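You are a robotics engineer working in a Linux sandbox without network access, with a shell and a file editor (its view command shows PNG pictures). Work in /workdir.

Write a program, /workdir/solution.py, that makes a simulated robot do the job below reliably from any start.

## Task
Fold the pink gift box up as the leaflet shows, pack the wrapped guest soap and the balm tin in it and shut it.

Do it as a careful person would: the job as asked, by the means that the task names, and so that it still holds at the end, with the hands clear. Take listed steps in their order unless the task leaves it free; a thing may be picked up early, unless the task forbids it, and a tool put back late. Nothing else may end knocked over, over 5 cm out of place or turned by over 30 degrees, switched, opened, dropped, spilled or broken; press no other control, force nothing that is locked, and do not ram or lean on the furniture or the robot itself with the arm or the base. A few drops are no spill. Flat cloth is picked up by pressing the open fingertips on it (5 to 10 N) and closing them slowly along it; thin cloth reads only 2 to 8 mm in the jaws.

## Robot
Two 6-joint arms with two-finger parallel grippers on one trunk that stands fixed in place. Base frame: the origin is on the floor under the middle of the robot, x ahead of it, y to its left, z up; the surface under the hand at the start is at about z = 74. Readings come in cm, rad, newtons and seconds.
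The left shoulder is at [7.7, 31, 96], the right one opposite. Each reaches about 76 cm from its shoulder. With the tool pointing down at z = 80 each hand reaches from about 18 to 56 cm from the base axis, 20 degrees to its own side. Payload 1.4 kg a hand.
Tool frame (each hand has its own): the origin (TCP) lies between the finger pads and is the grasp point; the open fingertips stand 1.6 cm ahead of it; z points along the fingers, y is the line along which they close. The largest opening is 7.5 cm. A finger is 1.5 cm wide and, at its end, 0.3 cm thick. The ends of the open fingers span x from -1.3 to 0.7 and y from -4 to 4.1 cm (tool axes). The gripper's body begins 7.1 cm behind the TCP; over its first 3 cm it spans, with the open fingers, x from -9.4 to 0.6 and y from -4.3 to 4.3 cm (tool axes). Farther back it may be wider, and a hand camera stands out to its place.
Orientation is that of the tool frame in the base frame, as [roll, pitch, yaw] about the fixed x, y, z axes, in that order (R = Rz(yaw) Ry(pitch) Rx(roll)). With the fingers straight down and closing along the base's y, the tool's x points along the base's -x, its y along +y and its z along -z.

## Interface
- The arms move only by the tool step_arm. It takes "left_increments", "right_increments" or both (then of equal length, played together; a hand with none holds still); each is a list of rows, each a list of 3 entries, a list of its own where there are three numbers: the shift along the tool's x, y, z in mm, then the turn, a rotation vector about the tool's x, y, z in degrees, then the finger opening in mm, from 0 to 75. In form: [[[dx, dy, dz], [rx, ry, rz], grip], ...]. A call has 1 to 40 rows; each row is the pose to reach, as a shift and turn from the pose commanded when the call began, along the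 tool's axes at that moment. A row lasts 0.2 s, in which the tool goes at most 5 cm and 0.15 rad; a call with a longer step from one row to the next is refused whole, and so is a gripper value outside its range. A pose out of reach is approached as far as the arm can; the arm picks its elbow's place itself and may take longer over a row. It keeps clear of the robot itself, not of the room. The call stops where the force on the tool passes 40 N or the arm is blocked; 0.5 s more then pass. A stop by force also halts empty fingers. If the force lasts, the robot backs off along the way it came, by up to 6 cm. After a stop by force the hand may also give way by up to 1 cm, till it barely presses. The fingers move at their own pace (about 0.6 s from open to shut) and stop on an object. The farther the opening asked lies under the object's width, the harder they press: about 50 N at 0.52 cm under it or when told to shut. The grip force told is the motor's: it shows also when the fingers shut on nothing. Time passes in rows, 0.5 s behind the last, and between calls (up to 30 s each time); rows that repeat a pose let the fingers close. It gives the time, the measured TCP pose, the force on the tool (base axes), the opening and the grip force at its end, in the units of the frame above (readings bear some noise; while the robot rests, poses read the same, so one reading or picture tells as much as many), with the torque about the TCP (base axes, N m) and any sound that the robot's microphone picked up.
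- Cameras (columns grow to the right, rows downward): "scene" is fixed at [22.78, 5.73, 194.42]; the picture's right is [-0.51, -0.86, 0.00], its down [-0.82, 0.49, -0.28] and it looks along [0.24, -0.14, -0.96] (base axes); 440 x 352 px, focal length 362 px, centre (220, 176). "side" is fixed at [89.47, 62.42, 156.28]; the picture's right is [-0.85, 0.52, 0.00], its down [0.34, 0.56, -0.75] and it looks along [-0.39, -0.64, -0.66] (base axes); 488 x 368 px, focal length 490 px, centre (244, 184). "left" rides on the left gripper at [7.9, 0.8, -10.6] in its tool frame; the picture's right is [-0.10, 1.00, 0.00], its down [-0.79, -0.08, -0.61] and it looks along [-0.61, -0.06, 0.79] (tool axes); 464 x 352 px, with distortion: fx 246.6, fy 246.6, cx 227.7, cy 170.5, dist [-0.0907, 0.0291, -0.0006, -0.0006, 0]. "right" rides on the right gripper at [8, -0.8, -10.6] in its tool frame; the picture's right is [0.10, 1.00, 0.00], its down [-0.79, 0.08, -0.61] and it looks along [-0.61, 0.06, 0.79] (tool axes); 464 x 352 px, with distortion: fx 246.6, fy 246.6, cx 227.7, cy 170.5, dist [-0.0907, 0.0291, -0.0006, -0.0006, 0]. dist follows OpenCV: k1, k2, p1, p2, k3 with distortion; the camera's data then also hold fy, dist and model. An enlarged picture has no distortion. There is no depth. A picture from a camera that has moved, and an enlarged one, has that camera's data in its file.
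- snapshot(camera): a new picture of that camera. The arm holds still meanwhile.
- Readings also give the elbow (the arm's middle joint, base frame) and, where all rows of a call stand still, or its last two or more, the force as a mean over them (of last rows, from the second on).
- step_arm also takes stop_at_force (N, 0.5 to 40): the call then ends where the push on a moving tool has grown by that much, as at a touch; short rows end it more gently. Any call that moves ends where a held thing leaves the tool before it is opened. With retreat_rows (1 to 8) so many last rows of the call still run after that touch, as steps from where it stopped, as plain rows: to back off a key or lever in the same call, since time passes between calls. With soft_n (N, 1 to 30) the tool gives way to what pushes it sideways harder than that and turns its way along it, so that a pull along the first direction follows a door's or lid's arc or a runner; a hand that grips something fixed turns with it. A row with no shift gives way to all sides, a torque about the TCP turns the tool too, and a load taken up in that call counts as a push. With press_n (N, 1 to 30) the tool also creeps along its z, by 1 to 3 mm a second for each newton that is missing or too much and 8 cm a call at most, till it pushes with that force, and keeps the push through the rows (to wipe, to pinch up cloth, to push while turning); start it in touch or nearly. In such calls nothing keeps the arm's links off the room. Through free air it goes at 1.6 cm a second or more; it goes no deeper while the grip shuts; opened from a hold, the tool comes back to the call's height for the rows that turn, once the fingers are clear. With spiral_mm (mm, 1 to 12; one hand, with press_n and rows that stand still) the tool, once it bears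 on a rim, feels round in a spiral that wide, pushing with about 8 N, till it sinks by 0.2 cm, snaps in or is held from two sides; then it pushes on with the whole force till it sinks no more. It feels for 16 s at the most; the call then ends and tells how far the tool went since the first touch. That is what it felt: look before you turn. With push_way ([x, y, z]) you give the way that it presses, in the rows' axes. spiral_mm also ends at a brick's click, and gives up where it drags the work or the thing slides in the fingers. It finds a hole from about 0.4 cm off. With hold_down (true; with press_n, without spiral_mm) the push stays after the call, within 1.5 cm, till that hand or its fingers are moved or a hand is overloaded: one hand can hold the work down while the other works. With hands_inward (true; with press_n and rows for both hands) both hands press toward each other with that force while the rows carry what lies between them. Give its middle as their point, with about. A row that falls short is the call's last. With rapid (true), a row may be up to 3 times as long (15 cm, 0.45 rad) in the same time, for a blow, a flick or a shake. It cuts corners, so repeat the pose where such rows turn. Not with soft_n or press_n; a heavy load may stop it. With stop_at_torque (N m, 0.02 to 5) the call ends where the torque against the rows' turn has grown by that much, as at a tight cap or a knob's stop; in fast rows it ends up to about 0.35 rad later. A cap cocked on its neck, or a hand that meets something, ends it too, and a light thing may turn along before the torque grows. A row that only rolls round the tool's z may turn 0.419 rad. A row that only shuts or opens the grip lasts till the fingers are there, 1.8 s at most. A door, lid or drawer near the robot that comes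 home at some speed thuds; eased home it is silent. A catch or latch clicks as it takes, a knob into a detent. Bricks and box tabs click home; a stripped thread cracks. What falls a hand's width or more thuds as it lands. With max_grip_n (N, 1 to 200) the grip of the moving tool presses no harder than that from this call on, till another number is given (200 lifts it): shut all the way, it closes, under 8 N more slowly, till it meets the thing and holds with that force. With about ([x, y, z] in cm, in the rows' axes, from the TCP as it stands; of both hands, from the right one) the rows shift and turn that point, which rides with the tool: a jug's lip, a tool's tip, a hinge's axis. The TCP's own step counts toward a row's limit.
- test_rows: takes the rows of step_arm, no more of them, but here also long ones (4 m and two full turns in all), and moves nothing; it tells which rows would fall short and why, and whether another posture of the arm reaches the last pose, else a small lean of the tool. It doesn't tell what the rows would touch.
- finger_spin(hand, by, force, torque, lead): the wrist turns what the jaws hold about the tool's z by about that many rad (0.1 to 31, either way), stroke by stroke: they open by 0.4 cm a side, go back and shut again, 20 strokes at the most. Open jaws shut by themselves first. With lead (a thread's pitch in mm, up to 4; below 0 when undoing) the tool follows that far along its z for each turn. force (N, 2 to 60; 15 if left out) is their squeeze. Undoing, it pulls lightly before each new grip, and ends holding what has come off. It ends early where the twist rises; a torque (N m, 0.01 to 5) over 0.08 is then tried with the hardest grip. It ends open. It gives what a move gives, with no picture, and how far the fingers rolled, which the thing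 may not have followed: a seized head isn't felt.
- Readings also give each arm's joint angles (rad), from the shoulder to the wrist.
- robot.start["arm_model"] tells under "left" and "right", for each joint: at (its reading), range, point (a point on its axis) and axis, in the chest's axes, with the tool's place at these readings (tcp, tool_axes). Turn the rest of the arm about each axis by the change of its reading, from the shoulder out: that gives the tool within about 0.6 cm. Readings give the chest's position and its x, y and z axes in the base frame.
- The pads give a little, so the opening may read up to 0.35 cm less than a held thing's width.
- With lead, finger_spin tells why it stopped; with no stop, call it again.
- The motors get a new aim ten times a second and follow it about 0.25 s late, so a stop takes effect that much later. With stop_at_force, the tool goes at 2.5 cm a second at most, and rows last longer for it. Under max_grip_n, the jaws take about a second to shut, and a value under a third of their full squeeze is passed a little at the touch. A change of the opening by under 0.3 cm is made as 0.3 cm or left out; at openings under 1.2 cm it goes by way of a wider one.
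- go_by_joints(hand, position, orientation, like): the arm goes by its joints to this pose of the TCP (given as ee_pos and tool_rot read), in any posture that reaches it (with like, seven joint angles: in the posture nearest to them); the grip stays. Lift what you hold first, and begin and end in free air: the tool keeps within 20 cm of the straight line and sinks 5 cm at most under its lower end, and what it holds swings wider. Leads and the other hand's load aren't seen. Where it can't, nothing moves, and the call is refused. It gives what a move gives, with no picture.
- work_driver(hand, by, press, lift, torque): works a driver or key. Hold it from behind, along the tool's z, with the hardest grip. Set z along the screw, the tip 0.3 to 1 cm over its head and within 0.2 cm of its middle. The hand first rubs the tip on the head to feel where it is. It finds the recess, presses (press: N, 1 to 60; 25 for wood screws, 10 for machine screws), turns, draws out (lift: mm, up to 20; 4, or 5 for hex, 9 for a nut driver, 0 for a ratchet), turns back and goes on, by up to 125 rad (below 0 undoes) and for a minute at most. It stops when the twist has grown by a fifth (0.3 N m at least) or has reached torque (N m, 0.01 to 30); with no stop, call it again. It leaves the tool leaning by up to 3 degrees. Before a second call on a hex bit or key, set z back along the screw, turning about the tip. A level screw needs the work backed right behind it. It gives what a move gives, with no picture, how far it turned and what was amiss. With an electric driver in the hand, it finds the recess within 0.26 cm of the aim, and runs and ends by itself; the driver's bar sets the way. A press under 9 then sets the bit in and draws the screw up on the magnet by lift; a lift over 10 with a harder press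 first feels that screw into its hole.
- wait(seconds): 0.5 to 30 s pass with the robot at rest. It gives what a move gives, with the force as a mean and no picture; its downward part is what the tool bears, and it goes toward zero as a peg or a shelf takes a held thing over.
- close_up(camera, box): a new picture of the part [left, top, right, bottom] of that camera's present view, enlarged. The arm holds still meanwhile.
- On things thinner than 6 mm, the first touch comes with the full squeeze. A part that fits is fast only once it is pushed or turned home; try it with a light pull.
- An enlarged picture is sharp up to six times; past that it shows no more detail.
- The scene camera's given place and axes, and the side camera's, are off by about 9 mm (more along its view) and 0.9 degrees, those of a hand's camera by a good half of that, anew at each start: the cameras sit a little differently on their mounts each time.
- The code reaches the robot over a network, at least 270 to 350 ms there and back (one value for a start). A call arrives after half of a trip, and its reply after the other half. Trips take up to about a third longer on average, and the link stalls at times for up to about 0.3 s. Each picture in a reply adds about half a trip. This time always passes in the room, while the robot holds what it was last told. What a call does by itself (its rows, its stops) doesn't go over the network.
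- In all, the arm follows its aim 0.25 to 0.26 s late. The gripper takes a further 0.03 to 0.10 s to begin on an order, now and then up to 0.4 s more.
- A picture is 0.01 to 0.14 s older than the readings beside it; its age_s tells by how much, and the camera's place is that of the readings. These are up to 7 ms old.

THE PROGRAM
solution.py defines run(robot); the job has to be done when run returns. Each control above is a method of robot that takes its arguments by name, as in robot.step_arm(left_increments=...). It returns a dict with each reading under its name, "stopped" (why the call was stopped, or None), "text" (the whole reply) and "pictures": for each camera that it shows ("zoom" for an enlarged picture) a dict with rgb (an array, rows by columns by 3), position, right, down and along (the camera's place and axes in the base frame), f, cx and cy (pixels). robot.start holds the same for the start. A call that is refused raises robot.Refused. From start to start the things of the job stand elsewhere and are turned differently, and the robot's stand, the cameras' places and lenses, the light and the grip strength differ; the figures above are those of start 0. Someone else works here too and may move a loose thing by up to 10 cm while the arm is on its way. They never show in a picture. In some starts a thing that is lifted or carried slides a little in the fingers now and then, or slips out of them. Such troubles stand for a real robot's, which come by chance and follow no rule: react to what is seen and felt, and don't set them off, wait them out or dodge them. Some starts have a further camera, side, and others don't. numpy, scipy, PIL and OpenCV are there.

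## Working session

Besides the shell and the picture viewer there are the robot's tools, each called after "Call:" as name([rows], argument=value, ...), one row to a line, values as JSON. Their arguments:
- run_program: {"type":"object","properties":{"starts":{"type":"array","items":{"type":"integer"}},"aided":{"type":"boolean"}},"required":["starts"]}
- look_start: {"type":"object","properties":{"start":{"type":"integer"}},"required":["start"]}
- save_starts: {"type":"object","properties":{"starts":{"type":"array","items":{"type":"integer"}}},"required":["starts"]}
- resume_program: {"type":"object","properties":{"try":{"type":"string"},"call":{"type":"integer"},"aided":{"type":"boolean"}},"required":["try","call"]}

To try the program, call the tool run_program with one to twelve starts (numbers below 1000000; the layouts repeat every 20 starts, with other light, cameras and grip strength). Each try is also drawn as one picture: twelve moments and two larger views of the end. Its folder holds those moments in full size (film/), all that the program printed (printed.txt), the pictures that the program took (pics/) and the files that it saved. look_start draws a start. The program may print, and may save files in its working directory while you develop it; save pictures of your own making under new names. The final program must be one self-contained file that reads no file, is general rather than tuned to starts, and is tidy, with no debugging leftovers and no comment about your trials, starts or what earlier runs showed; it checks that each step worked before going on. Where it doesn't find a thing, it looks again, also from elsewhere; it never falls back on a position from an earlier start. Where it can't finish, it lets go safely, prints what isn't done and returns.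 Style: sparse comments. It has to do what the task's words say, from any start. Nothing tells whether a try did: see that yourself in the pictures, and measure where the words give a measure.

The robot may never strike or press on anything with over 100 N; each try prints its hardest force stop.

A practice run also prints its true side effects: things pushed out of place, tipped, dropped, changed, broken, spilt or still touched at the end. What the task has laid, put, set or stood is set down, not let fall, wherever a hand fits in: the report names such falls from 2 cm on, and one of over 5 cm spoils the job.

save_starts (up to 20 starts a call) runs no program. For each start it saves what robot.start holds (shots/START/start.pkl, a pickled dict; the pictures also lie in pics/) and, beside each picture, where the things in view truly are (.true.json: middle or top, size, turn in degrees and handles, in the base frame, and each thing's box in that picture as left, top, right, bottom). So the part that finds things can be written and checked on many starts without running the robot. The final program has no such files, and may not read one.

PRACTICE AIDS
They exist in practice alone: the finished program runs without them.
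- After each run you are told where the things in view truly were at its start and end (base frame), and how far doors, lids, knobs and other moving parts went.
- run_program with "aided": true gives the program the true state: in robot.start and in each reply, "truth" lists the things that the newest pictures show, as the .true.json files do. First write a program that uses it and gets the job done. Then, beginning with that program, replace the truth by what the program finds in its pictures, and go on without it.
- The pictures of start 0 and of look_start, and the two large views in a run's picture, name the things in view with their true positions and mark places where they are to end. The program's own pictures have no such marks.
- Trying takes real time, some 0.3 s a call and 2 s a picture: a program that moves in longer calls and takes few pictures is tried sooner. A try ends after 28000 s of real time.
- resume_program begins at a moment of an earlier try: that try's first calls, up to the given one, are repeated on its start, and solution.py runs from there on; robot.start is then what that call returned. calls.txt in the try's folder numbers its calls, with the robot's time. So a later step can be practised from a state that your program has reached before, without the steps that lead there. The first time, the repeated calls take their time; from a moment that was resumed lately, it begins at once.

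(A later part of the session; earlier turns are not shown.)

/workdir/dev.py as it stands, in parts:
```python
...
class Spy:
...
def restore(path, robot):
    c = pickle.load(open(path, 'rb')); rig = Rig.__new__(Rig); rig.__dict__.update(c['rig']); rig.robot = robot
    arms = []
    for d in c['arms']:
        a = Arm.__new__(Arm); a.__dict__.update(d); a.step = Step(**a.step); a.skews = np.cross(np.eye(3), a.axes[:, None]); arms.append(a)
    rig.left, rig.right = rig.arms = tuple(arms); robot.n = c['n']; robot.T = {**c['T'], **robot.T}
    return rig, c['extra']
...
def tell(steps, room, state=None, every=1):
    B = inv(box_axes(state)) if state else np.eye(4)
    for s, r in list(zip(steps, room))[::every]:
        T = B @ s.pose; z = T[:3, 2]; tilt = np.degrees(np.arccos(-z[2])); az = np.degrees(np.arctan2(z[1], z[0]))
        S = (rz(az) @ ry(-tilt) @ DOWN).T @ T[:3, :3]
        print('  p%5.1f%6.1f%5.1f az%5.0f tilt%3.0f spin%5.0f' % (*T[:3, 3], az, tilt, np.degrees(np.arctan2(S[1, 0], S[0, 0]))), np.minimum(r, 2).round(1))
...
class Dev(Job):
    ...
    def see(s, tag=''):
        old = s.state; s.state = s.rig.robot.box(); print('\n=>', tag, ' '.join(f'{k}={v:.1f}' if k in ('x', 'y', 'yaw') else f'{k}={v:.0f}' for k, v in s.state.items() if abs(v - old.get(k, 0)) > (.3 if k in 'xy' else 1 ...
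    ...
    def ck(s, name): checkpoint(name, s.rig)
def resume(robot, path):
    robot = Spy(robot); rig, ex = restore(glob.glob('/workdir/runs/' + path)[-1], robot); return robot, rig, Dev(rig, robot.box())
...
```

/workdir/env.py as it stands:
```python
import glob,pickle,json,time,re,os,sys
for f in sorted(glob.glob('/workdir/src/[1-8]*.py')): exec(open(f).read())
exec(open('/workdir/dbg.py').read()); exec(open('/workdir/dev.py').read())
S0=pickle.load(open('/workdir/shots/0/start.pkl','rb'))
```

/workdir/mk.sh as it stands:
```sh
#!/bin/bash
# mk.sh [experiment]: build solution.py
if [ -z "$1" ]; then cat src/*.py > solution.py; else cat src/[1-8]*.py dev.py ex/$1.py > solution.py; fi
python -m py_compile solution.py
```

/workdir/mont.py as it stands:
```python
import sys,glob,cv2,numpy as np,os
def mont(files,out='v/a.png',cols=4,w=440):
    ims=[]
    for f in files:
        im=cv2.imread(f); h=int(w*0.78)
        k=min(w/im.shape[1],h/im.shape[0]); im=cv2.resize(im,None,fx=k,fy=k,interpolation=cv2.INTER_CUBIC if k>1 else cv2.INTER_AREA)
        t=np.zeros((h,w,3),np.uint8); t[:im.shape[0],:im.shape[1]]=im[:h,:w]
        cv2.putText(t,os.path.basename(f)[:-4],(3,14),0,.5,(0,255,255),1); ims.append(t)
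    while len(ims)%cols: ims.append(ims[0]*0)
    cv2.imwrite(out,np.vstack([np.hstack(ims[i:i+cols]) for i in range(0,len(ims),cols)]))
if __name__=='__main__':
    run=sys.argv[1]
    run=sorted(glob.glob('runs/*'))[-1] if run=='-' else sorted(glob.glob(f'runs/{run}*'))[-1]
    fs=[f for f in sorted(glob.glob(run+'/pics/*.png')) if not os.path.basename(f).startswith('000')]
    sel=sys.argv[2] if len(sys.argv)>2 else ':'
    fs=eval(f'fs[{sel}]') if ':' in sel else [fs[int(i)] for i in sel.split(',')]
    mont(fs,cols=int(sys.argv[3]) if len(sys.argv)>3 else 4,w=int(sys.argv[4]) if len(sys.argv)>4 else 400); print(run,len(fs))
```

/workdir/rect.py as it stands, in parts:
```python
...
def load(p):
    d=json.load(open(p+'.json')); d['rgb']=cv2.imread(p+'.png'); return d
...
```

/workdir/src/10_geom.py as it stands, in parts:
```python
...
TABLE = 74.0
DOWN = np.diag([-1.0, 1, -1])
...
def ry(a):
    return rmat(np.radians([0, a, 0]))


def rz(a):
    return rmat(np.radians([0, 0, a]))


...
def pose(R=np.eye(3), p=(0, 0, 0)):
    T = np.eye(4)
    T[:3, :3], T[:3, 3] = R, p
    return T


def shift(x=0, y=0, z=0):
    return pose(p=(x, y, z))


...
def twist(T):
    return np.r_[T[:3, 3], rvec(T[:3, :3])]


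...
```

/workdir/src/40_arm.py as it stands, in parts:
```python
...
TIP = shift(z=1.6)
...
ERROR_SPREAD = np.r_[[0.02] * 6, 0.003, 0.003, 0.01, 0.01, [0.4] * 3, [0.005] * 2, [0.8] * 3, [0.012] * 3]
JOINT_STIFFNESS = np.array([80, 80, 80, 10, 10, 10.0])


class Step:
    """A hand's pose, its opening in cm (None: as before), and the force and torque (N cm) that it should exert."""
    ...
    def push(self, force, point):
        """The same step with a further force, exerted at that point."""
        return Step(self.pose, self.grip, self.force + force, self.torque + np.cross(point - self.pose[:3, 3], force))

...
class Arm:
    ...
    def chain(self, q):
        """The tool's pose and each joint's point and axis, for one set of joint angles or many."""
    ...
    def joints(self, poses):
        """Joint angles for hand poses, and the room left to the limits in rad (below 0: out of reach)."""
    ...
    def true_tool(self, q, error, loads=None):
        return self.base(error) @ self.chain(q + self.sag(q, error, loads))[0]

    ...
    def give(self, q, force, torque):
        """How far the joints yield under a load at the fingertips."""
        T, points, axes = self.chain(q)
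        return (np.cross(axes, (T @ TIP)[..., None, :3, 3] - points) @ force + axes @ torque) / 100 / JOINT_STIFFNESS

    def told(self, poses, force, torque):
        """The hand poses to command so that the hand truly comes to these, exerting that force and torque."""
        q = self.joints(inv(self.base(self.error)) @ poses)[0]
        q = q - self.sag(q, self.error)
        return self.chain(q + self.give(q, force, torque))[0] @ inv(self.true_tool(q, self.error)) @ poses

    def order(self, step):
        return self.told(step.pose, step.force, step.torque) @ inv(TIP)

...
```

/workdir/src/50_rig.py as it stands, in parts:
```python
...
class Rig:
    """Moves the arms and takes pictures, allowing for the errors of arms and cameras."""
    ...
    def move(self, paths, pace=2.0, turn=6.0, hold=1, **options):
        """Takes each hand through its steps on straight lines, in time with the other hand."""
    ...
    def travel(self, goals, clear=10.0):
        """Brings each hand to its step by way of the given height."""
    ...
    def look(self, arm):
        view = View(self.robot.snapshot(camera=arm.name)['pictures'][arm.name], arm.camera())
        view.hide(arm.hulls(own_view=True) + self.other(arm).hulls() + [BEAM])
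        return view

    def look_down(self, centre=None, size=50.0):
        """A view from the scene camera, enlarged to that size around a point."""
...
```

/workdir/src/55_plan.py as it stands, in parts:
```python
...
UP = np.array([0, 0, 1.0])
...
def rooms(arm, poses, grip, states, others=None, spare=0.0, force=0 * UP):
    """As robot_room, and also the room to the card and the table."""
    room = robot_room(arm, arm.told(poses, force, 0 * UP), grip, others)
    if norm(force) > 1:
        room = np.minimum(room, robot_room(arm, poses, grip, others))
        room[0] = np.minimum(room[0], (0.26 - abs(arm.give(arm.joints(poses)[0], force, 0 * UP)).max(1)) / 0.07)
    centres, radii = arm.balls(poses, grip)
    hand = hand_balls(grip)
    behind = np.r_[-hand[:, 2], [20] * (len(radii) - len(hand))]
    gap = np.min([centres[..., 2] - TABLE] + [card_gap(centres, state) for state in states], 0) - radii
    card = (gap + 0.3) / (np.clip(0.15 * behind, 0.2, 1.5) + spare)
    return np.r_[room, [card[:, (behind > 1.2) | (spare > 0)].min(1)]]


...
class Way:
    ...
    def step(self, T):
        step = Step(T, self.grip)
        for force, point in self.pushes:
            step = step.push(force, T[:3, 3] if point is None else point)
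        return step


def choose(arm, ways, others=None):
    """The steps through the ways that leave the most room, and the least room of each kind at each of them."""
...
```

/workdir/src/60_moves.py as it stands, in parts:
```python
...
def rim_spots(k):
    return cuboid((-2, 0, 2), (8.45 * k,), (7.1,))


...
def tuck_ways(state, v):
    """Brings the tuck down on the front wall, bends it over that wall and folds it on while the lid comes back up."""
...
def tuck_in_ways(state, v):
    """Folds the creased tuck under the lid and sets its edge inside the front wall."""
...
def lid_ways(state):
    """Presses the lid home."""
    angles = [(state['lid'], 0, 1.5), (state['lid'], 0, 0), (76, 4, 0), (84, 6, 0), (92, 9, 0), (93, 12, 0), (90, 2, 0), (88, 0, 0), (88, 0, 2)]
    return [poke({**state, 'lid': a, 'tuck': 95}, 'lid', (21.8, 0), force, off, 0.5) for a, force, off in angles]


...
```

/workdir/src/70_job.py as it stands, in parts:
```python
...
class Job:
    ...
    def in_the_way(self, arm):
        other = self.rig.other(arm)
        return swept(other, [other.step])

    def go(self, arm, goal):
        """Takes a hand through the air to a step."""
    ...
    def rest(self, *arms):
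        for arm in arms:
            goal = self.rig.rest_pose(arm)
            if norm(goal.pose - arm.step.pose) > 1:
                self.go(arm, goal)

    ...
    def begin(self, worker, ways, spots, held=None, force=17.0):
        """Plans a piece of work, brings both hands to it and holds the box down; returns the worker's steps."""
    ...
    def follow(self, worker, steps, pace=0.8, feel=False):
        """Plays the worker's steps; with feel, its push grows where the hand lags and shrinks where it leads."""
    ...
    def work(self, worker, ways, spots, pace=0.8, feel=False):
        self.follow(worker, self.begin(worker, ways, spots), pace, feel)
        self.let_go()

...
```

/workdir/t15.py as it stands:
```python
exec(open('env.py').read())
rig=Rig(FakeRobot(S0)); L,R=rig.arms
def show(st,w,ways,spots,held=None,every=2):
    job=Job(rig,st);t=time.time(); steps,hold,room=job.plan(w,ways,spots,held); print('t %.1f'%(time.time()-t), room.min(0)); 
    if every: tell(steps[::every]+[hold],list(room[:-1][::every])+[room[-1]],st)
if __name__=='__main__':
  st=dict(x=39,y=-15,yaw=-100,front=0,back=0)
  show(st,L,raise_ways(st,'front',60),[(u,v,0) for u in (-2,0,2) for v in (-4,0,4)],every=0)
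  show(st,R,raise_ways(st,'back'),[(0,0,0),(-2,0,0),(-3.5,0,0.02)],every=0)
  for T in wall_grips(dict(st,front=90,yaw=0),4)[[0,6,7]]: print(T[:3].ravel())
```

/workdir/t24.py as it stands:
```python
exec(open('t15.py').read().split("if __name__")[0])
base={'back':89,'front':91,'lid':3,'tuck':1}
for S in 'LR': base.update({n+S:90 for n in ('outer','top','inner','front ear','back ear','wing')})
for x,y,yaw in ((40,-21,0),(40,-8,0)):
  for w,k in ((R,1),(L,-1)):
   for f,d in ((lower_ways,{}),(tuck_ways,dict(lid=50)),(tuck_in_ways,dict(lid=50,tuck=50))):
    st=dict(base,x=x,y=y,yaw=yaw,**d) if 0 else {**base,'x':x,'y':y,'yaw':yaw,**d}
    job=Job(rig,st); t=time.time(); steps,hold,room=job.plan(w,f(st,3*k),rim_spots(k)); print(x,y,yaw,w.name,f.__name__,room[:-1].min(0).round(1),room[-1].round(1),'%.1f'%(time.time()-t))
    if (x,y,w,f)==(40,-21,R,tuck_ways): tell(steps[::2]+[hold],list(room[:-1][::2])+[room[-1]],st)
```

Call:
resume_program(try="066_start4", call=489, aided=true)

```text
start 4: the program ran to its end; ended at 1201 s after 24 calls; force stops 0; side effects: gift box left roll is still touched; gift box flap is still touched; picture: runs/067_start4/film.png
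truly, at the start (base frame, cm): pink gift box middle [32.2, -17.3, 74.1], turned -93.0 degrees; wrapped guest soap middle [43.8, 26.1, 75.4], turned -95.0 degrees; pink gift box inside top [32.6, -17.4, 74.3], turned -93.0 degrees; balm tin middle [43.0, 16.8, 75.3], turned -95.0 degrees; pink gift box back wall middle [41.2, -17.8, 74.1], turned to -0.0 degrees (shut 90.0, open 0.0); pink gift box left inner wall middle [33.1, 2.3, 74.1], turned to 0.0 degrees (shut 90.0, open 0.0); pink gift box left wall top middle [32.9, -1.4, 74.1], turned to 0.0 degrees (shut 90.0, open 0.0); pink gift box left back ear middle [41.6, -6.8, 74.1], turned to 0.0 degrees (shut 90.0, open 0.0); pink gift box left outer wall middle [32.7, -5.1, 74.1], turned to -0.0 degrees (shut 90.0, open 0.0); pink gift box front wall middle [23.1, -16.9, 74.1], turned to -0.0 degrees (shut 90.0, open 0.0); pink gift box right back ear middle [40.5, -28.8, 74.1], turned to 0.0 degrees (shut 90.0, open 0.0); pink gift box right outer wall middle [31.6, -29.6, 74.1], turned to -0.0 degrees (shut 90.0, open 0.0); pink gift box lid middle [50.1, -18.2, 74.1], turned to -0.0 degrees (shut 90.0, open 0.0); pink gift box left front ear middle [23.8, -5.9, 74.1], turned to -0.0 degrees (shut 90.0, open 0.0); pink gift box left lid wing middle [50.6, -8.0, 74.1], turned to 0.0 degrees (shut 90.0, open 0.0); bamboo tray middle [43.4, 22.0, 74.6], turned -95.0 degrees
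truly, at the end (base frame, cm): pink gift box middle [40.2, -21.1, 74.1], turned -90.0 degrees; wrapped guest soap middle [43.8, 26.1, 75.4], turned -95.0 degrees; pink gift box inside top [40.6, -21.1, 74.3], turned -90.0 degrees; balm tin middle [43.0, 16.8, 75.3], turned -95.0 degrees; pink gift box left wall top middle [40.2, -12.7, 81.0], turned to 89.2 degrees (shut 90.0, open 0.0); pink gift box left lid wing middle [40.1, -13.4, 81.1], turned to 89.1 degrees (shut 90.0, open 0.0); pink gift box front wall middle [34.6, -21.1, 77.5], turned to 90.8 degrees (shut 90.0, open 0.0); pink gift box left outer wall middle [40.2, -12.3, 77.6], turned to 90.3 degrees (shut 90.0, open 0.0); pink gift box tuck flap middle [35.1, -21.1, 83.0], turned to 93.1 degrees (shut 90.0, open 0.0); pink gift box lid middle [41.2, -21.1, 83.4], turned to 65.9 degrees (shut 90.0, open 0.0); pink gift box back wall middle [46.0, -21.1, 77.6], turned to 87.7 degrees (shut 90.0, open 0.0); pink gift box right front ear middle [37.2, -29.6, 77.4], turned to 89.5 degrees (shut 90.0, open 0.0); pink gift box right lid wing middle [40.1, -28.9, 81.1], turned to 88.6 degrees (shut 90.0, open 0.0); pink gift box right inner wall middle [40.2, -29.2, 77.7], turned to 96.4 degrees (shut 90.0, open 0.0); pink gift box right wall top middle [40.2, -29.6, 81.0], turned to 83.0 degrees (shut 90.0, open 0.0); pink gift box right outer wall middle [40.2, -29.9, 77.6], turned to 89.6 degrees (shut 90.0, open 0.0)
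truly, parts that move: pink gift box back wall turns from 90 (shut) to 0 (open) degrees: -0 at the start, -0 to 91.1 on the way, 87.7 at the end; pink gift box left inner wall turns from 90 (shut) to 0 (open) degrees: 0 at the start, 0 to 0 on the way, 0 at the end; pink gift box left wall top turns from 90 (shut) to 0 (open) degrees: 0 at the start, 0 to 89.2 on the way, 89.2 at the end; pink gift box left back ear turns from 90 (shut) to 0 (open) degrees: 0 at the start, 0 to 0 on the way, 0 at the end; pink gift box left outer wall turns from 90 (shut) to 0 (open) degrees: -0 at the start, -0 to 90.4 on the way, 90.3 at the end; pink gift box front wall turns from 90 (shut) to 0 (open) degrees: -0 at the start, -0 to 91.1 on the way, 90.8 at the end; pink gift box right back ear turns from 90 (shut) to 0 (open) degrees: 0 at the start, 0 to 0 on the way, 0 at the end; pink gift box right outer wall turns from 90 (shut) to 0 (open) degrees: -0 at the start, -0 to 89.6 on the way, 89.6 at the end
room [1.4 1.2 2.  1.5] hold [1.2 4.5 1.4 4. ]
48/1.5 62/1.5 75/2.4 86/3.2 88/16 ## checkpoint m call 501 t=1188
q [ 0.61  0.93  1.48 -0.03  0.76  0.29] give [ 0.    0.11  0.07  0.17  0.17 -0.05]
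88/21 | w [-13.    2.4   2.9] [-6. -2.  4.] h [1.93 8.41 6.78] [ 0.  0. 17.] box 0.0 0.0 0
88/27 | w [-12.7   2.2   2.4] [-6. -2.  2.] h [1.84 8.38 6.79] [-2.  1. 17.] box 0.0 0.0 0
88/33 | w [-12.3   2.1   1.9] [-10.  -2.   2.] h [1.83 8.37 6.78] [-1.  2. 18.] box 0.0 0.0 0
88/38 | w [-11.8   2.1   1.5] [-1.  0. -0.] h [1.81 8.38 6.78] [ 2. -0. 18.] box 0.0 0.0 0
88/44 | w [-11.3   2.1   1.1] [-2.  1. -1.] h [1.74 8.4  6.74] [ 3. -1. 17.] box 0.1 0.0 1
87/52 | w [-10.6   2.2   0.8] [ 2.  2. -3.] h [1.78 8.39 6.78] [ 1. -1. 17.] box 0.1 0.0 1
85/61 | w [-9.8  2.2  0.8] [-2.  0. -3.] h [1.81 8.4  6.79] [ 1.  0. 18.] box 0.1 0.0 1
80/73 | w [-8.8  2.4  0.9] [-4.  0. -0.] h [1.83 8.41 6.78] [-2.  3. 18.] box 0.1 0.0 0
78/81 | w [-8.   2.6  1. ] [-0.  1. -2.] h [1.82 8.38 6.79] [-2.  1. 17.] box 0.1 0.0 0
75/83 | w [-7.9  2.5  1.6] [-3. -1. -2.] h [1.81 8.38 6.8 ] [-2.  1. 16.] box 0.1 0.0 0
70/89 | w [-7.4  2.5  2.3] [-4. -0. -1.] h [1.83 8.39 6.79] [-0.  0. 17.] box 0.1 0.0 0
66/93 | w [-7.2  2.6  3.1] [-1.  1. -3.] h [1.83 8.39 6.8 ] [-0.  0. 18.] box 0.1 0.0 0
```

```bash
cd /workdir && python - <<'EOF'
s=open('src/40_arm.py').read()
s=s.replace("""        return self.chain(q + self.give(q, force, torque))[0] @ inv(self.true_tool(q, self.error)) @ poses
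""","""        give = self.give(q, force, torque)
        give /= np.maximum(1, abs(give).max(-1, keepdims=True) / MOST_GIVE)
        return self.chain(q + give)[0] @ inv(self.true_tool(q, self.error)) @ poses
""").replace("JOINT_STIFFNESS = np.array([80, 80, 80, 10, 10, 10.0])\n","JOINT_STIFFNESS = np.array([80, 80, 80, 10, 10, 10.0])\nMOST_GIVE = 0.22\n")
open('src/40_arm.py','w').write(s)
EOF
cat > ex/e30.py <<'EOF'
def run(robot):
    robot,rig,job=resume(robot,'066_start4/ck_l.pkl'); L,R=rig.arms; job.quiet=1.0
    job.watch=('lid','tuck')
    job.work(R,tuck_ways(job.state,3),rim_spots(1),feel=True); job.see(); job.ck('t')
    job.work(R,tuck_in_ways(job.state,3),rim_spots(1),feel=True); job.see(); job.ck('i')
    steps,room=choose(R,lid_ways(job.state),job.in_the_way(R)); job.go(R,steps[0]); job.follow(R,steps[1:]); job.see()
    job.rest(L,R); rig.look_down(np.array([39,-20,80.]),30); robot.wait(seconds=10); job.see()
EOF
./mk.sh e30
```

```text
(no output)
```

Call:
resume_program(try="066_start4", call=489, aided=true)

```text
start 4: the program crashed; ended at 1195 s after 15 calls; force stops 0; side effects: none; picture: runs/068_start4/film.png
truly, at the start (base frame, cm): pink gift box middle [32.2, -17.3, 74.1], turned -93.0 degrees; wrapped guest soap middle [43.8, 26.1, 75.4], turned -95.0 degrees; pink gift box inside top [32.6, -17.4, 74.3], turned -93.0 degrees; balm tin middle [43.0, 16.8, 75.3], turned -95.0 degrees; pink gift box back wall middle [41.2, -17.8, 74.1], turned to -0.0 degrees (shut 90.0, open 0.0); pink gift box left inner wall middle [33.1, 2.3, 74.1], turned to 0.0 degrees (shut 90.0, open 0.0); pink gift box left wall top middle [32.9, -1.4, 74.1], turned to 0.0 degrees (shut 90.0, open 0.0); pink gift box left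 back ear middle [41.6, -6.8, 74.1], turned to 0.0 degrees (shut 90.0, open 0.0); pink gift box left outer wall middle [32.7, -5.1, 74.1], turned to -0.0 degrees (shut 90.0, open 0.0); pink gift box front wall middle [23.1, -16.9, 74.1], turned to -0.0 degrees (shut 90.0, open 0.0); pink gift box right back ear middle [40.5, -28.8, 74.1], turned to 0.0 degrees (shut 90.0, open 0.0); pink gift box right outer wall middle [31.6, -29.6, 74.1], turned to -0.0 degrees (shut 90.0, open 0.0); pink gift box lid middle [50.1, -18.2, 74.1], turned to -0.0 degrees (shut 90.0, open 0.0); pink gift box left front ear middle [23.8, -5.9, 74.1], turned to -0.0 degrees (shut 90.0, open 0.0); pink gift box left lid wing middle [50.6, -8.0, 74.1], turned to 0.0 degrees (shut 90.0, open 0.0); bamboo tray middle [43.4, 22.0, 74.6], turned -95.0 degrees
truly, at the end (base frame, cm): pink gift box middle [42.5, -22.3, 74.1], turned -96.0 degrees; wrapped guest soap middle [43.8, 26.1, 75.4], turned -95.0 degrees; balm tin middle [43.0, 16.8, 75.3], turned -95.0 degrees; pink gift box left lid wing middle [43.1, -14.6, 82.1], turned to 88.4 degrees (shut 90.0, open 0.0); pink gift box left wall top middle [43.4, -13.8, 81.0], turned to 89.1 degrees (shut 90.0, open 0.0); pink gift box left outer wall middle [43.5, -13.5, 77.6], turned to 89.6 degrees (shut 90.0, open 0.0); pink gift box left inner wall middle [43.4, -14.2, 77.6], turned to 90.3 degrees (shut 90.0, open 0.0); pink gift box front wall middle [37.0, -21.7, 77.5], turned to 90.9 degrees (shut 90.0, open 0.0); pink gift box tuck flap middle [36.3, -21.6, 88.0], turned to 24.7 degrees (shut 90.0, open 0.0); pink gift box lid middle [43.7, -22.4, 84.2], turned to 53.9 degrees (shut 90.0, open 0.0); pink gift box back wall middle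 [48.1, -22.9, 77.6], turned to 90.2 degrees (shut 90.0, open 0.0); pink gift box right front ear middle [38.6, -30.4, 77.4], turned to 89.5 degrees (shut 90.0, open 0.0); pink gift box right lid wing middle [41.4, -30.0, 82.1], turned to 88.4 degrees (shut 90.0, open 0.0); pink gift box right inner wall middle [41.7, -30.4, 77.7], turned to 96.4 degrees (shut 90.0, open 0.0); pink gift box right wall top middle [41.6, -30.8, 81.0], turned to 83.0 degrees (shut 90.0, open 0.0); pink gift box right outer wall middle [41.6, -31.1, 77.6], turned to 89.6 degrees (shut 90.0, open 0.0)
truly, parts that move: pink gift box back wall turns from 90 (shut) to 0 (open) degrees: -0 at the start, -0 to 90.2 on the way, 90.2 at the end; pink gift box left inner wall turns from 90 (shut) to 0 (open) degrees: 0 at the start, 0 to 90.3 on the way, 90.3 at the end; pink gift box left wall top turns from 90 (shut) to 0 (open) degrees: 0 at the start, 0 to 89.2 on the way, 89.1 at the end; pink gift box left back ear turns from 90 (shut) to 0 (open) degrees: 0 at the start, 0 to 0 on the way, 0 at the end; pink gift box left outer wall turns from 90 (shut) to 0 (open) degrees: -0 at the start, -0 to 90.4 on the way, 89.6 at the end; pink gift box front wall turns from 90 (shut) to 0 (open) degrees: -0 at the start, -0 to 91.1 on the way, 90.9 at the end; pink gift box right back ear turns from 90 (shut) to 0 (open) degrees: 0 at the start, 0 to 0 on the way, 0 at the end; pink gift box right outer wall turns from 90 (shut) to 0 (open) degrees: -0 at the start, -0 to 89.6 on the way, 89.6 at the end
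room [1.4 1.2 2.  1.5] hold [1.2 4.5 1.4 4. ]
48/1.5 61/1.5 75/2.3 86/3.2 89/16 88/34  [503]>> stopped in row 3 (left hand): the arm was blocked
Traceback (most recent call last):
  File "solution.py", line 1525, in run
    job.work(R,tuck_ways(job.state,3),rim_spots(1),feel=True); job.see(); job.ck('t')
    ~~~~~~~~^^^^^^^^^^^^^^^^^^^^^^^^^^^^^^^^^^^^^^^^^^^^^^^^^
  File "solution.py", line 1376, in work
    self.follow(worker, self.begin(worker, ways, spots), pace, feel)
    ~~~~~~~~~~~^^^^^^^^^^^^^^^^^^^^^^^^^^^^^^^^^^^^^^^^^^^^^^^^^^^^^
  File "solution.py", line 1362, in follow
    raise Trouble('a move was cut short')
<run_path>.Trouble: a move was cut short
```

```bash
cd /workdir && cat > ex/e31.py <<'EOF'
def run(robot):
    global MOST_GIVE; MOST_GIVE=9
    robot=Spy(robot); rig=Rig(robot); L,R=rig.arms
    for (x,y,az,tilt,spin,lat) in ((42,48,0,10,0,0),(42,48,0,45,0,0),(42,48,-90,36,-72,0),(42,48,-90,36,-72,-.25),(42,48,-60,55,-60,0),(55,45,0,30,0,0)):
        T=pose(rz(az)@ry(-tilt)@rz(spin-az)@DOWN if 0 else rz(az)@ry(-tilt)@rz(spin)@DOWN,(x,y,TABLE))
        rig.travel({L:Step(shift(z=3)@T,0)},6); rig.move({L:[Step(T,0)]}); last=''
        for F in np.arange(8,37,2.):
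            st=Step(T,0,(lat*F,0,-F)); aim=L.order(st); read=L.read; q=L.q
            e=twist(inv(read)@aim); dq=L.joints(aim@TIP)[0]-q
            line='F%.0f pos %.1f rot %.2f dq %s'%(F,norm(e[:3]),norm(e[3:]),dq.round(2))
            if not rig.move({L:[st]},hold=3): break
            last=line
        print(last,'\n ->',line)
        rig.move({L:[Step(shift(z=4)@T,0)]})
EOF
./mk.sh e31; python - <<'EOF'
import json,glob
for t in json.load(open(glob.glob('/workdir/shots/4/pics/*scene.true.json')[0])):
    if 'box' not in t['name']: print(t['name'],t.get('centre'))
EOF
```

```text
Traceback (most recent call last):
  File "<stdin>", line 3, in <module>
TypeError: string indices must be integers, not 'str'
```

Call:
run_program(starts=[4], aided=true)

```text
start 4: the program crashed; ended at 68 s after 33 calls; force stops 0; side effects: none; picture: runs/069_start4/film.png
truly, at the start (base frame, cm): pink gift box middle [32.2, -17.3, 74.1], turned -93.0 degrees; wrapped guest soap middle [43.8, 26.1, 75.4], turned -95.0 degrees; pink gift box inside top [32.6, -17.4, 74.3], turned -93.0 degrees; balm tin middle [43.0, 16.8, 75.3], turned -95.0 degrees; pink gift box back wall middle [41.2, -17.8, 74.1], turned to -0.0 degrees (shut 90.0, open 0.0); pink gift box left inner wall middle [33.1, 2.3, 74.1], turned to 0.0 degrees (shut 90.0, open 0.0); pink gift box left wall top middle [32.9, -1.4, 74.1], turned to 0.0 degrees (shut 90.0, open 0.0); pink gift box left back ear middle [41.6, -6.8, 74.1], turned to 0.0 degrees (shut 90.0, open 0.0); pink gift box left outer wall middle [32.7, -5.1, 74.1], turned to -0.0 degrees (shut 90.0, open 0.0); pink gift box front wall middle [23.1, -16.9, 74.1], turned to -0.0 degrees (shut 90.0, open 0.0);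 pink gift box right back ear middle [40.5, -28.8, 74.1], turned to 0.0 degrees (shut 90.0, open 0.0); pink gift box right outer wall middle [31.6, -29.6, 74.1], turned to -0.0 degrees (shut 90.0, open 0.0); pink gift box lid middle [50.1, -18.2, 74.1], turned to -0.0 degrees (shut 90.0, open 0.0); pink gift box left front ear middle [23.8, -5.9, 74.1], turned to -0.0 degrees (shut 90.0, open 0.0); pink gift box left lid wing middle [50.6, -8.0, 74.1], turned to 0.0 degrees (shut 90.0, open 0.0); bamboo tray middle [43.4, 22.0, 74.6], turned -95.0 degrees
truly, at the end (base frame, cm): pink gift box middle [32.2, -17.3, 74.1], turned -93.0 degrees; wrapped guest soap middle [43.8, 26.1, 75.4], turned -95.0 degrees; pink gift box inside top [32.6, -17.4, 74.3], turned -93.0 degrees; balm tin middle [43.0, 16.8, 75.3], turned -95.0 degrees; pink gift box back wall middle [41.2, -17.8, 74.1], turned to -0.0 degrees (shut 90.0, open 0.0); pink gift box left back ear middle [41.6, -6.8, 74.1], turned to 0.0 degrees (shut 90.0, open 0.0); pink gift box left outer wall middle [32.7, -5.1, 74.1], turned to -0.0 degrees (shut 90.0, open 0.0); pink gift box front wall middle [23.1, -16.9, 74.1], turned to -0.0 degrees (shut 90.0, open 0.0); pink gift box right back ear middle [40.5, -28.8, 74.1], turned to 0.0 degrees (shut 90.0, open 0.0); pink gift box right outer wall middle [31.6, -29.6, 74.1], turned to -0.0 degrees (shut 90.0, open 0.0); pink gift box lid middle [50.1, -18.2, 74.1], turned to -0.0 degrees (shut 90.0, open 0.0); pink gift box left wall top middle [32.9, -1.4, 74.1], turned to 0.0 degrees (shut 90.0, open 0.0); pink gift box left front ear middle [23.8, -5.9, 74.1], turned to -0.0 degrees (shut 90.0, open 0.0); pink gift box left lid wing middle [50.6, -8.0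, 74.1], turned to 0.0 degrees (shut 90.0, open 0.0); pink gift box right front ear middle [22.7, -27.9, 74.1], turned to -0.0 degrees (shut 90.0, open 0.0); pink gift box right wall top middle [31.4, -33.3, 74.1], turned to 0.0 degrees (shut 90.0, open 0.0)
truly, parts that move: pink gift box back wall turns from 90 (shut) to 0 (open) degrees: -0 at the start, -0 to -0 on the way, -0 at the end; pink gift box left inner wall turns from 90 (shut) to 0 (open) degrees: 0 at the start, 0 to 0 on the way, 0 at the end; pink gift box left wall top turns from 90 (shut) to 0 (open) degrees: 0 at the start, 0 to 0 on the way, 0 at the end; pink gift box left back ear turns from 90 (shut) to 0 (open) degrees: 0 at the start, 0 to 0 on the way, 0 at the end; pink gift box left outer wall turns from 90 (shut) to 0 (open) degrees: -0 at the start, -0 to -0 on the way, -0 at the end; pink gift box front wall turns from 90 (shut) to 0 (open) degrees: -0 at the start, -0 to -0 on the way, -0 at the end; pink gift box right back ear turns from 90 (shut) to 0 (open) degrees: 0 at the start, 0 to 0 on the way, 0 at the end; pink gift box right outer wall turns from 90 (shut) to 0 (open) degrees: -0 at the start, -0 to -0 on the way, -0 at the end
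F36 pos 5.8 rot 0.19 dq [ 0.02  0.06  0.03  0.08 -0.06  0.03] 
 -> F36 pos 5.8 rot 0.19 dq [ 0.02  0.06  0.03  0.08 -0.06  0.03]
 [30]>> stopped in row 4 (left hand): the arm was blocked (hand on something outside)
F24 pos 9.7 rot 0.33 dq [ 0.02  0.06  0.05  0.22 -0.01  0.02] 
 -> F26 pos 10.8 rot 0.37 dq [ 0.02  0.06  0.06  0.24 -0.01  0.02]
 [32]>> left hand OOR: row 31 (row 31: joint 6 at its end (1 is at the shoulder); short by 0.7 cm and 0.105 rad)
 [33]>> left hand OOR: row 5 (row 5: joint 6 at its end (1 is at the shoulder); short by 0.4 cm and 0.017 rad)
Traceback (most recent call last):
  File "solution.py", line 1527, in run
    rig.travel({L:Step(shift(z=3)@T,0)},6); rig.move({L:[Step(T,0)]}); last=''
    ~~~~~~~~~~^^^^^^^^^^^^^^^^^^^^^^^^^^^^
  File "solution.py", line 687, in travel
    raise Trouble('an arm could not get where it was sent')
<run_path>.Trouble: an arm could not get where it was sent
```

```bash
cd /workdir && cat > t26.py <<'EOF'
exec(open('env.py').read())
class R0: T={}
for f in sorted(glob.glob('runs/06[0-9]*/ck_m.pkl')):
    rig,ex=restore(f,R0()); L,R=rig.arms
    for b in (0,1.4,2,3,3.6):
        s=L.step.push(np.array([-b,0,0])-L.step.force*(1,1,0),L.step.pose[:3,3]); aim=L.order(s)
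        e=twist(inv(L.read)@aim); print(b,'pos %.1f rot %.2f'%(norm(e[:3]),norm(e[3:])),(L.joints(aim@TIP)[0]-L.q).round(2),(aim-L.read)[:3,3].round(1))
EOF
python t26.py
```

```text
0 pos 11.9 rot 0.34 [-0.    0.1   0.07  0.16  0.16 -0.06] [-3.8  5.4 -9.9]
1.4 pos 12.3 rot 0.36 [ 0.    0.11  0.08  0.18  0.14 -0.06] [ -4.8   5.4 -10. ]
2 pos 12.5 rot 0.36 [ 0.01  0.11  0.08  0.19  0.13 -0.05] [ -5.2   5.3 -10. ]
3 pos 12.8 rot 0.38 [ 0.01  0.11  0.08  0.2   0.12 -0.05] [ -5.9   5.3 -10. ]
3.6 pos 12.8 rot 0.38 [ 0.02  0.11  0.08  0.2   0.11 -0.05] [-6.2  5.2 -9.9]
```

```bash
cd /workdir && python - <<'EOF'
s=open('src/40_arm.py').read()
s=s.replace('''        """How far the joints yield under a load at the fingertips."""
        T, points, axes = self.chain(q)
        return (np.cross(axes, (T @ TIP)[..., None, :3, 3] - points) @ force + axes @ torque) / 100 / JOINT_STIFFNESS
''','''        """How far the joints yield under a load at the fingertips, and how far that turns the hand."""
        T, points, axes = self.chain(q)
        give = (np.cross(axes, (T @ TIP)[..., None, :3, 3] - points) @ force + axes @ torque) / 100 / JOINT_STIFFNESS
        return give, norm((give[..., None] * axes).sum(-2), axis=-1)
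''').replace('''        give = self.give(q, force, torque)
        give /= np.maximum(1, abs(give).max(-1, keepdims=True) / MOST_GIVE)
''','''        give, turn = self.give(q, force, torque)
        give /= np.maximum(1, turn / MOST_GIVE)[..., None]
''').replace('MOST_GIVE = 0.22','MOST_GIVE = 0.29')
open('src/40_arm.py','w').write(s)
s=open('src/55_plan.py').read()
s=s.replace("(0.26 - abs(arm.give(arm.joints(poses)[0], force, 0 * UP)).max(1)) / 0.07","(0.36 - arm.give(arm.joints(poses)[0], force, 0 * UP)[1]) / 0.1")
open('src/55_plan.py','w').write(s)
EOF
python t24.py | grep -v '^  p'; ./mk.sh e30
```

```text
40 -21 0 right lower_ways [1.4 2.4 2.  0.9] [0.8 5.2 1.8 1.3] 2.0
40 -21 0 right tuck_ways [1.3 2.6 2.  1.3] [0.9 4.2 1.2 1.9] 1.9
40 -21 0 right tuck_in_ways [1.3 1.  2.  3.7] [0.8 5.5 1.8 2.3] 2.4
40 -21 0 left lower_ways [0.9 1.3 2.  0.5] [2.1 4.  1.3 1.2] 2.1
40 -21 0 left tuck_ways [1.2 1.1 2.  1. ] [1.4 5.7 1.2 1.2] 3.1
40 -21 0 left tuck_in_ways [1.6 1.7 2.  2.4] [1.4 5.7 1.9 1.4] 2.4
40 -8 0 right lower_ways [1.1 2.3 2.  0.8] [1.3 3.8 1.5 1.1] 2.4
40 -8 0 right tuck_ways [2.  2.6 2.  1.3] [1.4 5.1 1.5 2.7] 2.7
40 -8 0 right tuck_in_ways [2.4 1.4 2.  3.7] [1.6 4.6 1.7 1.9] 2.6
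40 -8 0 left lower_ways [0.8 1.4 2.  0.9] [1.8 3.8 1.3 1.2] 2.4
40 -8 0 left tuck_ways [2.2 2.6 2.  1.3] [1.6 5.8 1.  1.3] 3.2
40 -8 0 left tuck_in_ways [2.9 1.4 2.  3.7] [1.3 5.7 1.1 1.7] 2.7
```

Call:
resume_program(try="066_start4", call=489, aided=true)

```text
start 4: the program ran to its end; ended at 1283 s after 55 calls; force stops 0; side effects: none; picture: runs/070_start4/film.png
truly, at the start (base frame, cm): pink gift box middle [32.2, -17.3, 74.1], turned -93.0 degrees; wrapped guest soap middle [43.8, 26.1, 75.4], turned -95.0 degrees; pink gift box inside top [32.6, -17.4, 74.3], turned -93.0 degrees; balm tin middle [43.0, 16.8, 75.3], turned -95.0 degrees; pink gift box back wall middle [41.2, -17.8, 74.1], turned to -0.0 degrees (shut 90.0, open 0.0); pink gift box left inner wall middle [33.1, 2.3, 74.1], turned to 0.0 degrees (shut 90.0, open 0.0); pink gift box left wall top middle [32.9, -1.4, 74.1], turned to 0.0 degrees (shut 90.0, open 0.0); pink gift box left back ear middle [41.6, -6.8, 74.1], turned to 0.0 degrees (shut 90.0, open 0.0); pink gift box left outer wall middle [32.7, -5.1, 74.1], turned to -0.0 degrees (shut 90.0, open 0.0); pink gift box front wall middle [23.1, -16.9, 74.1], turned to -0.0 degrees (shut 90.0, open 0.0); pink gift box right back ear middle [40.5, -28.8, 74.1], turned to 0.0 degrees (shut 90.0, open 0.0); pink gift box right outer wall middle [31.6, -29.6, 74.1], turned to -0.0 degrees (shut 90.0, open 0.0); pink gift box lid middle [50.1, -18.2, 74.1], turned to -0.0 degrees (shut 90.0, open 0.0); pink gift box left front ear middle [23.8, -5.9, 74.1], turned to -0.0 degrees (shut 90.0, open 0.0); pink gift box left lid wing middle [50.6, -8.0, 74.1], turned to 0.0 degrees (shut 90.0, open 0.0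); bamboo tray middle [43.4, 22.0, 74.6], turned -95.0 degrees
truly, at the end (base frame, cm): pink gift box middle [39.7, -21.0, 74.1], turned -90.0 degrees; wrapped guest soap middle [43.8, 26.1, 75.4], turned -95.0 degrees; balm tin middle [43.0, 16.8, 75.3], turned -95.0 degrees; pink gift box right lid wing middle [39.3, -28.8, 82.0], turned to 88.4 degrees (shut 90.0, open 0.0); pink gift box right wall top middle [39.7, -29.5, 81.0], turned to 83.0 degrees (shut 90.0, open 0.0); pink gift box right front ear middle [36.6, -29.5, 77.4], turned to 89.5 degrees (shut 90.0, open 0.0); pink gift box right outer wall middle [39.7, -29.9, 77.6], turned to 89.6 degrees (shut 90.0, open 0.0); pink gift box right inner wall middle [39.7, -29.1, 77.7], turned to 96.3 degrees (shut 90.0, open 0.0); pink gift box tuck flap middle [33.2, -21.0, 86.4], turned to 49.2 degrees (shut 90.0, open 0.0); pink gift box lid middle [40.7, -21.0, 84.1], turned to 54.5 degrees (shut 90.0, open 0.0); pink gift box front wall middle [34.1, -21.0, 77.5], turned to 90.8 degrees (shut 90.0, open 0.0); bamboo tray middle [43.4, 22.0, 74.6], turned -95.0 degrees; pink gift box back wall middle [45.3, -21.0, 77.6], turned to 91.1 degrees (shut 90.0, open 0.0); pink gift box left lid wing middle [39.2, -13.2, 82.0], turned to 88.4 degrees (shut 90.0, open 0.0); pink gift box left wall top middle [39.6, -12.5, 81.0], turned to 89.2 degrees (shut 90.0, open 0.0); pink gift box left outer wall middle [39.6, -12.2, 77.6], turned to 89.6 degrees (shut 90.0, open 0.0)
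truly, parts that move: pink gift box back wall turns from 90 (shut) to 0 (open) degrees: -0 at the start, -0 to 91.1 on the way, 91.1 at the end; pink gift box left inner wall turns from 90 (shut) to 0 (open) degrees: 0 at the start, 0 to 0 on the way, 0 at the end; pink gift box left wall top turns from 90 (shut) to 0 (open) degrees: 0 at the start, 0 to 89.2 on the way, 89.2 at the end; pink gift box left back ear turns from 90 (shut) to 0 (open) degrees: 0 at the start, 0 to 0 on the way, 0 at the end; pink gift box left outer wall turns from 90 (shut) to 0 (open) degrees: -0 at the start, -0 to 90.2 on the way, 89.6 at the end; pink gift box front wall turns from 90 (shut) to 0 (open) degrees: -0 at the start, -0 to 91.1 on the way, 90.8 at the end; pink gift box right back ear turns from 90 (shut) to 0 (open) degrees: 0 at the start, 0 to 0 on the way, 0 at the end; pink gift box right outer wall turns from 90 (shut) to 0 (open) degrees: -0 at the start, -0 to 89.6 on the way, 89.6 at the end
room [1.4 1.2 2.  1.5] hold [0.8 5.1 0.9 3.1]
47/1.5 60/1.5 74/2.3 86/3.2 89/16 88/34 87/53 74/86(1.1,0.2,0.4) 65/92 55/93 48/97 47/82 49/56 49/53 
=>  tuck=53
## checkpoint t call 510 t=1203
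room [1.3 1.  2.  3.4] hold [0.8 5.5 2.  2.3]
49/54 56/64 56/81 55/94 55/107 55/111 55/111 54/100 54/99 54/73 
=>  lid=53 tuck=63
## checkpoint i call 527 t=1236
56/62 76/62 85/60 87/44 87/41 87/40 87/47 76/49 
=>  lid=76 tuck=49

=>  x=40.3 lid=54
```

```bash
cd /workdir && cat > ex/e32.py <<'EOF'
def run(robot):
    robot,rig,job=resume(robot,'070_start4/ck_t.pkl'); L,R=rig.arms; job.quiet=1.0
    job.watch=('lid','tuck','back')
    steps=job.begin(R,tuck_in_ways(job.state,3),rim_spots(1)); tell(steps[4:7],np.ones((3,4)),job.state); job.follow(R,steps[:4],feel=True); job.loud=True
    for s in steps[4:7]: job.follow(R,[s]); rig.look(L); rig.look(R)
    s=steps[6]
    for d in (1,2): job.follow(R,[Step(s.pose,0,s.force-d*1.5*UP)])
    rig.look(L); rig.look(R)
EOF
./mk.sh e32
```

```text
(no output)
```

Call:
resume_program(try="070_start4", call=510, aided=true)

```text
start 4: the program ran to its end; ended at 1236 s after 23 calls; force stops 0; side effects: gift box front is still touched; gift box left side is still touched; gift box left roll is still touched; gift box flap is still touched; picture: runs/071_start4/film.png
truly, at the start (base frame, cm): pink gift box middle [32.2, -17.3, 74.1], turned -93.0 degrees; wrapped guest soap middle [43.8, 26.1, 75.4], turned -95.0 degrees; pink gift box inside top [32.6, -17.4, 74.3], turned -93.0 degrees; balm tin middle [43.0, 16.8, 75.3], turned -95.0 degrees; pink gift box back wall middle [41.2, -17.8, 74.1], turned to -0.0 degrees (shut 90.0, open 0.0); pink gift box left inner wall middle [33.1, 2.3, 74.1], turned to 0.0 degrees (shut 90.0, open 0.0); pink gift box left wall top middle [32.9, -1.4, 74.1], turned to 0.0 degrees (shut 90.0, open 0.0); pink gift box left back ear middle [41.6, -6.8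, 74.1], turned to 0.0 degrees (shut 90.0, open 0.0); pink gift box left outer wall middle [32.7, -5.1, 74.1], turned to -0.0 degrees (shut 90.0, open 0.0); pink gift box front wall middle [23.1, -16.9, 74.1], turned to -0.0 degrees (shut 90.0, open 0.0); pink gift box right back ear middle [40.5, -28.8, 74.1], turned to 0.0 degrees (shut 90.0, open 0.0); pink gift box right outer wall middle [31.6, -29.6, 74.1], turned to -0.0 degrees (shut 90.0, open 0.0); pink gift box lid middle [50.1, -18.2, 74.1], turned to -0.0 degrees (shut 90.0, open 0.0); pink gift box left front ear middle [23.8, -5.9, 74.1], turned to -0.0 degrees (shut 90.0, open 0.0); pink gift box left lid wing middle [50.6, -8.0, 74.1], turned to 0.0 degrees (shut 90.0, open 0.0); bamboo tray middle [43.4, 22.0, 74.6], turned -95.0 degrees
truly, at the end (base frame, cm): pink gift box middle [40.2, -21.1, 74.1], turned -90.0 degrees; wrapped guest soap middle [43.8, 26.1, 75.4], turned -95.0 degrees; balm tin middle [43.0, 16.8, 75.3], turned -95.0 degrees; pink gift box left wall top middle [40.2, -12.6, 81.0], turned to 89.2 degrees (shut 90.0, open 0.0); pink gift box left lid wing middle [40.1, -13.3, 82.5], turned to 88.3 degrees (shut 90.0, open 0.0); pink gift box left outer wall middle [40.2, -12.2, 77.6], turned to 89.6 degrees (shut 90.0, open 0.0); pink gift box left inner wall middle [40.2, -12.9, 77.6], turned to 90.2 degrees (shut 90.0, open 0.0); pink gift box tuck flap middle [36.3, -21.1, 85.2], turned to 105.0 degrees (shut 90.0, open 0.0); pink gift box front wall middle [34.6, -21.1, 77.5], turned to 90.6 degrees (shut 90.0, open 0.0); pink gift box lid middle [41.8, -21.1, 84.5], turned to 51.6 degrees (shut 90.0, open 0.0); pink gift box back wall middle [45.9, -21.1, 77.6], turned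 to 88.6 degrees (shut 90.0, open 0.0); bamboo tray middle [43.4, 22.0, 74.6], turned -95.0 degrees; small red t-shirt middle [74.6, 5.4, 75.1], its own corners (two of the hem, then the upper outer ends) [[85.5, 8.1, 75.2], [85.5, 0.6, 74.8], [77.6, -1.2, 74.9], [77.4, 11.8, 75.1]], the middle of its top edge [85.8, 5.9, 74.8], 27% lying open
truly, parts that move: pink gift box back wall turns from 90 (shut) to 0 (open) degrees: -0 at the start, -0 to 88.6 on the way, 88.6 at the end; pink gift box left inner wall turns from 90 (shut) to 0 (open) degrees: 0 at the start, 0 to 90.2 on the way, 90.2 at the end; pink gift box left wall top turns from 90 (shut) to 0 (open) degrees: 0 at the start, 0 to 89.2 on the way, 89.2 at the end; pink gift box left back ear turns from 90 (shut) to 0 (open) degrees: 0 at the start, 0 to 0 on the way, 0 at the end; pink gift box left outer wall turns from 90 (shut) to 0 (open) degrees: -0 at the start, -0 to 90.2 on the way, 89.6 at the end; pink gift box front wall turns from 90 (shut) to 0 (open) degrees: -0 at the start, -0 to 91.1 on the way, 90.6 at the end; pink gift box right back ear turns from 90 (shut) to 0 (open) degrees: 0 at the start, 0 to 0 on the way, 0 at the end; pink gift box right outer wall turns from 90 (shut) to 0 (open) degrees: -0 at the start, -0 to 89.6 on the way, 89.6 at the end
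room [1.3 1.  2.  3.4] hold [0.8 5.5 2.  2.3]
  p -4.5   3.0  9.5 az   -1 tilt 48 spin  -72 [1. 1. 1. 1.]
  p -4.8   3.0  8.4 az   -1 tilt 48 spin  -72 [1. 1. 1. 1.]
  p -5.2   3.0  7.2 az   -1 tilt 48 spin  -72 [1. 1. 1. 1.]
49/54/91 56/64/91 56/79/91 55/93/91 55/108/91 | w [-4.1  3.3 10.1] [-5.  0.  2.] h [-0.14  8.79  6.6 ] [-1.  2. 15.] box 0.1 0.0 0
52/114/87(0.9,0.5,0.8) | w [-4.   3.5  9.2] [-2.  0.  3.] h [-0.1   8.77  6.61] [-1.  2. 16.] box 0.1 0.0 0
52/114/88(0.8,0.5,0.6) | w [-4.5  3.5  7.8] [-1.  0.  5.] h [-0.01  8.79  6.63] [ 0.  1. 15.] box 0.1 0.0 0
50/108/88 | w [-4.8  3.5  7.3] [-1. -0.  5.] h [-0.03  8.77  6.62] [ 1. -0. 17.] box 0.1 0.0 0
52/105/89 | w [-5.   3.4  7. ] [-2. -1. -0.] h [-0.03  8.77  6.62] [ 1. -2. 17.] box 0.1 0.0 0
```

```bash
cd /workdir && python mont.py 071 0,1,4,5 2 520
```

```text
runs/071_start4 4
```

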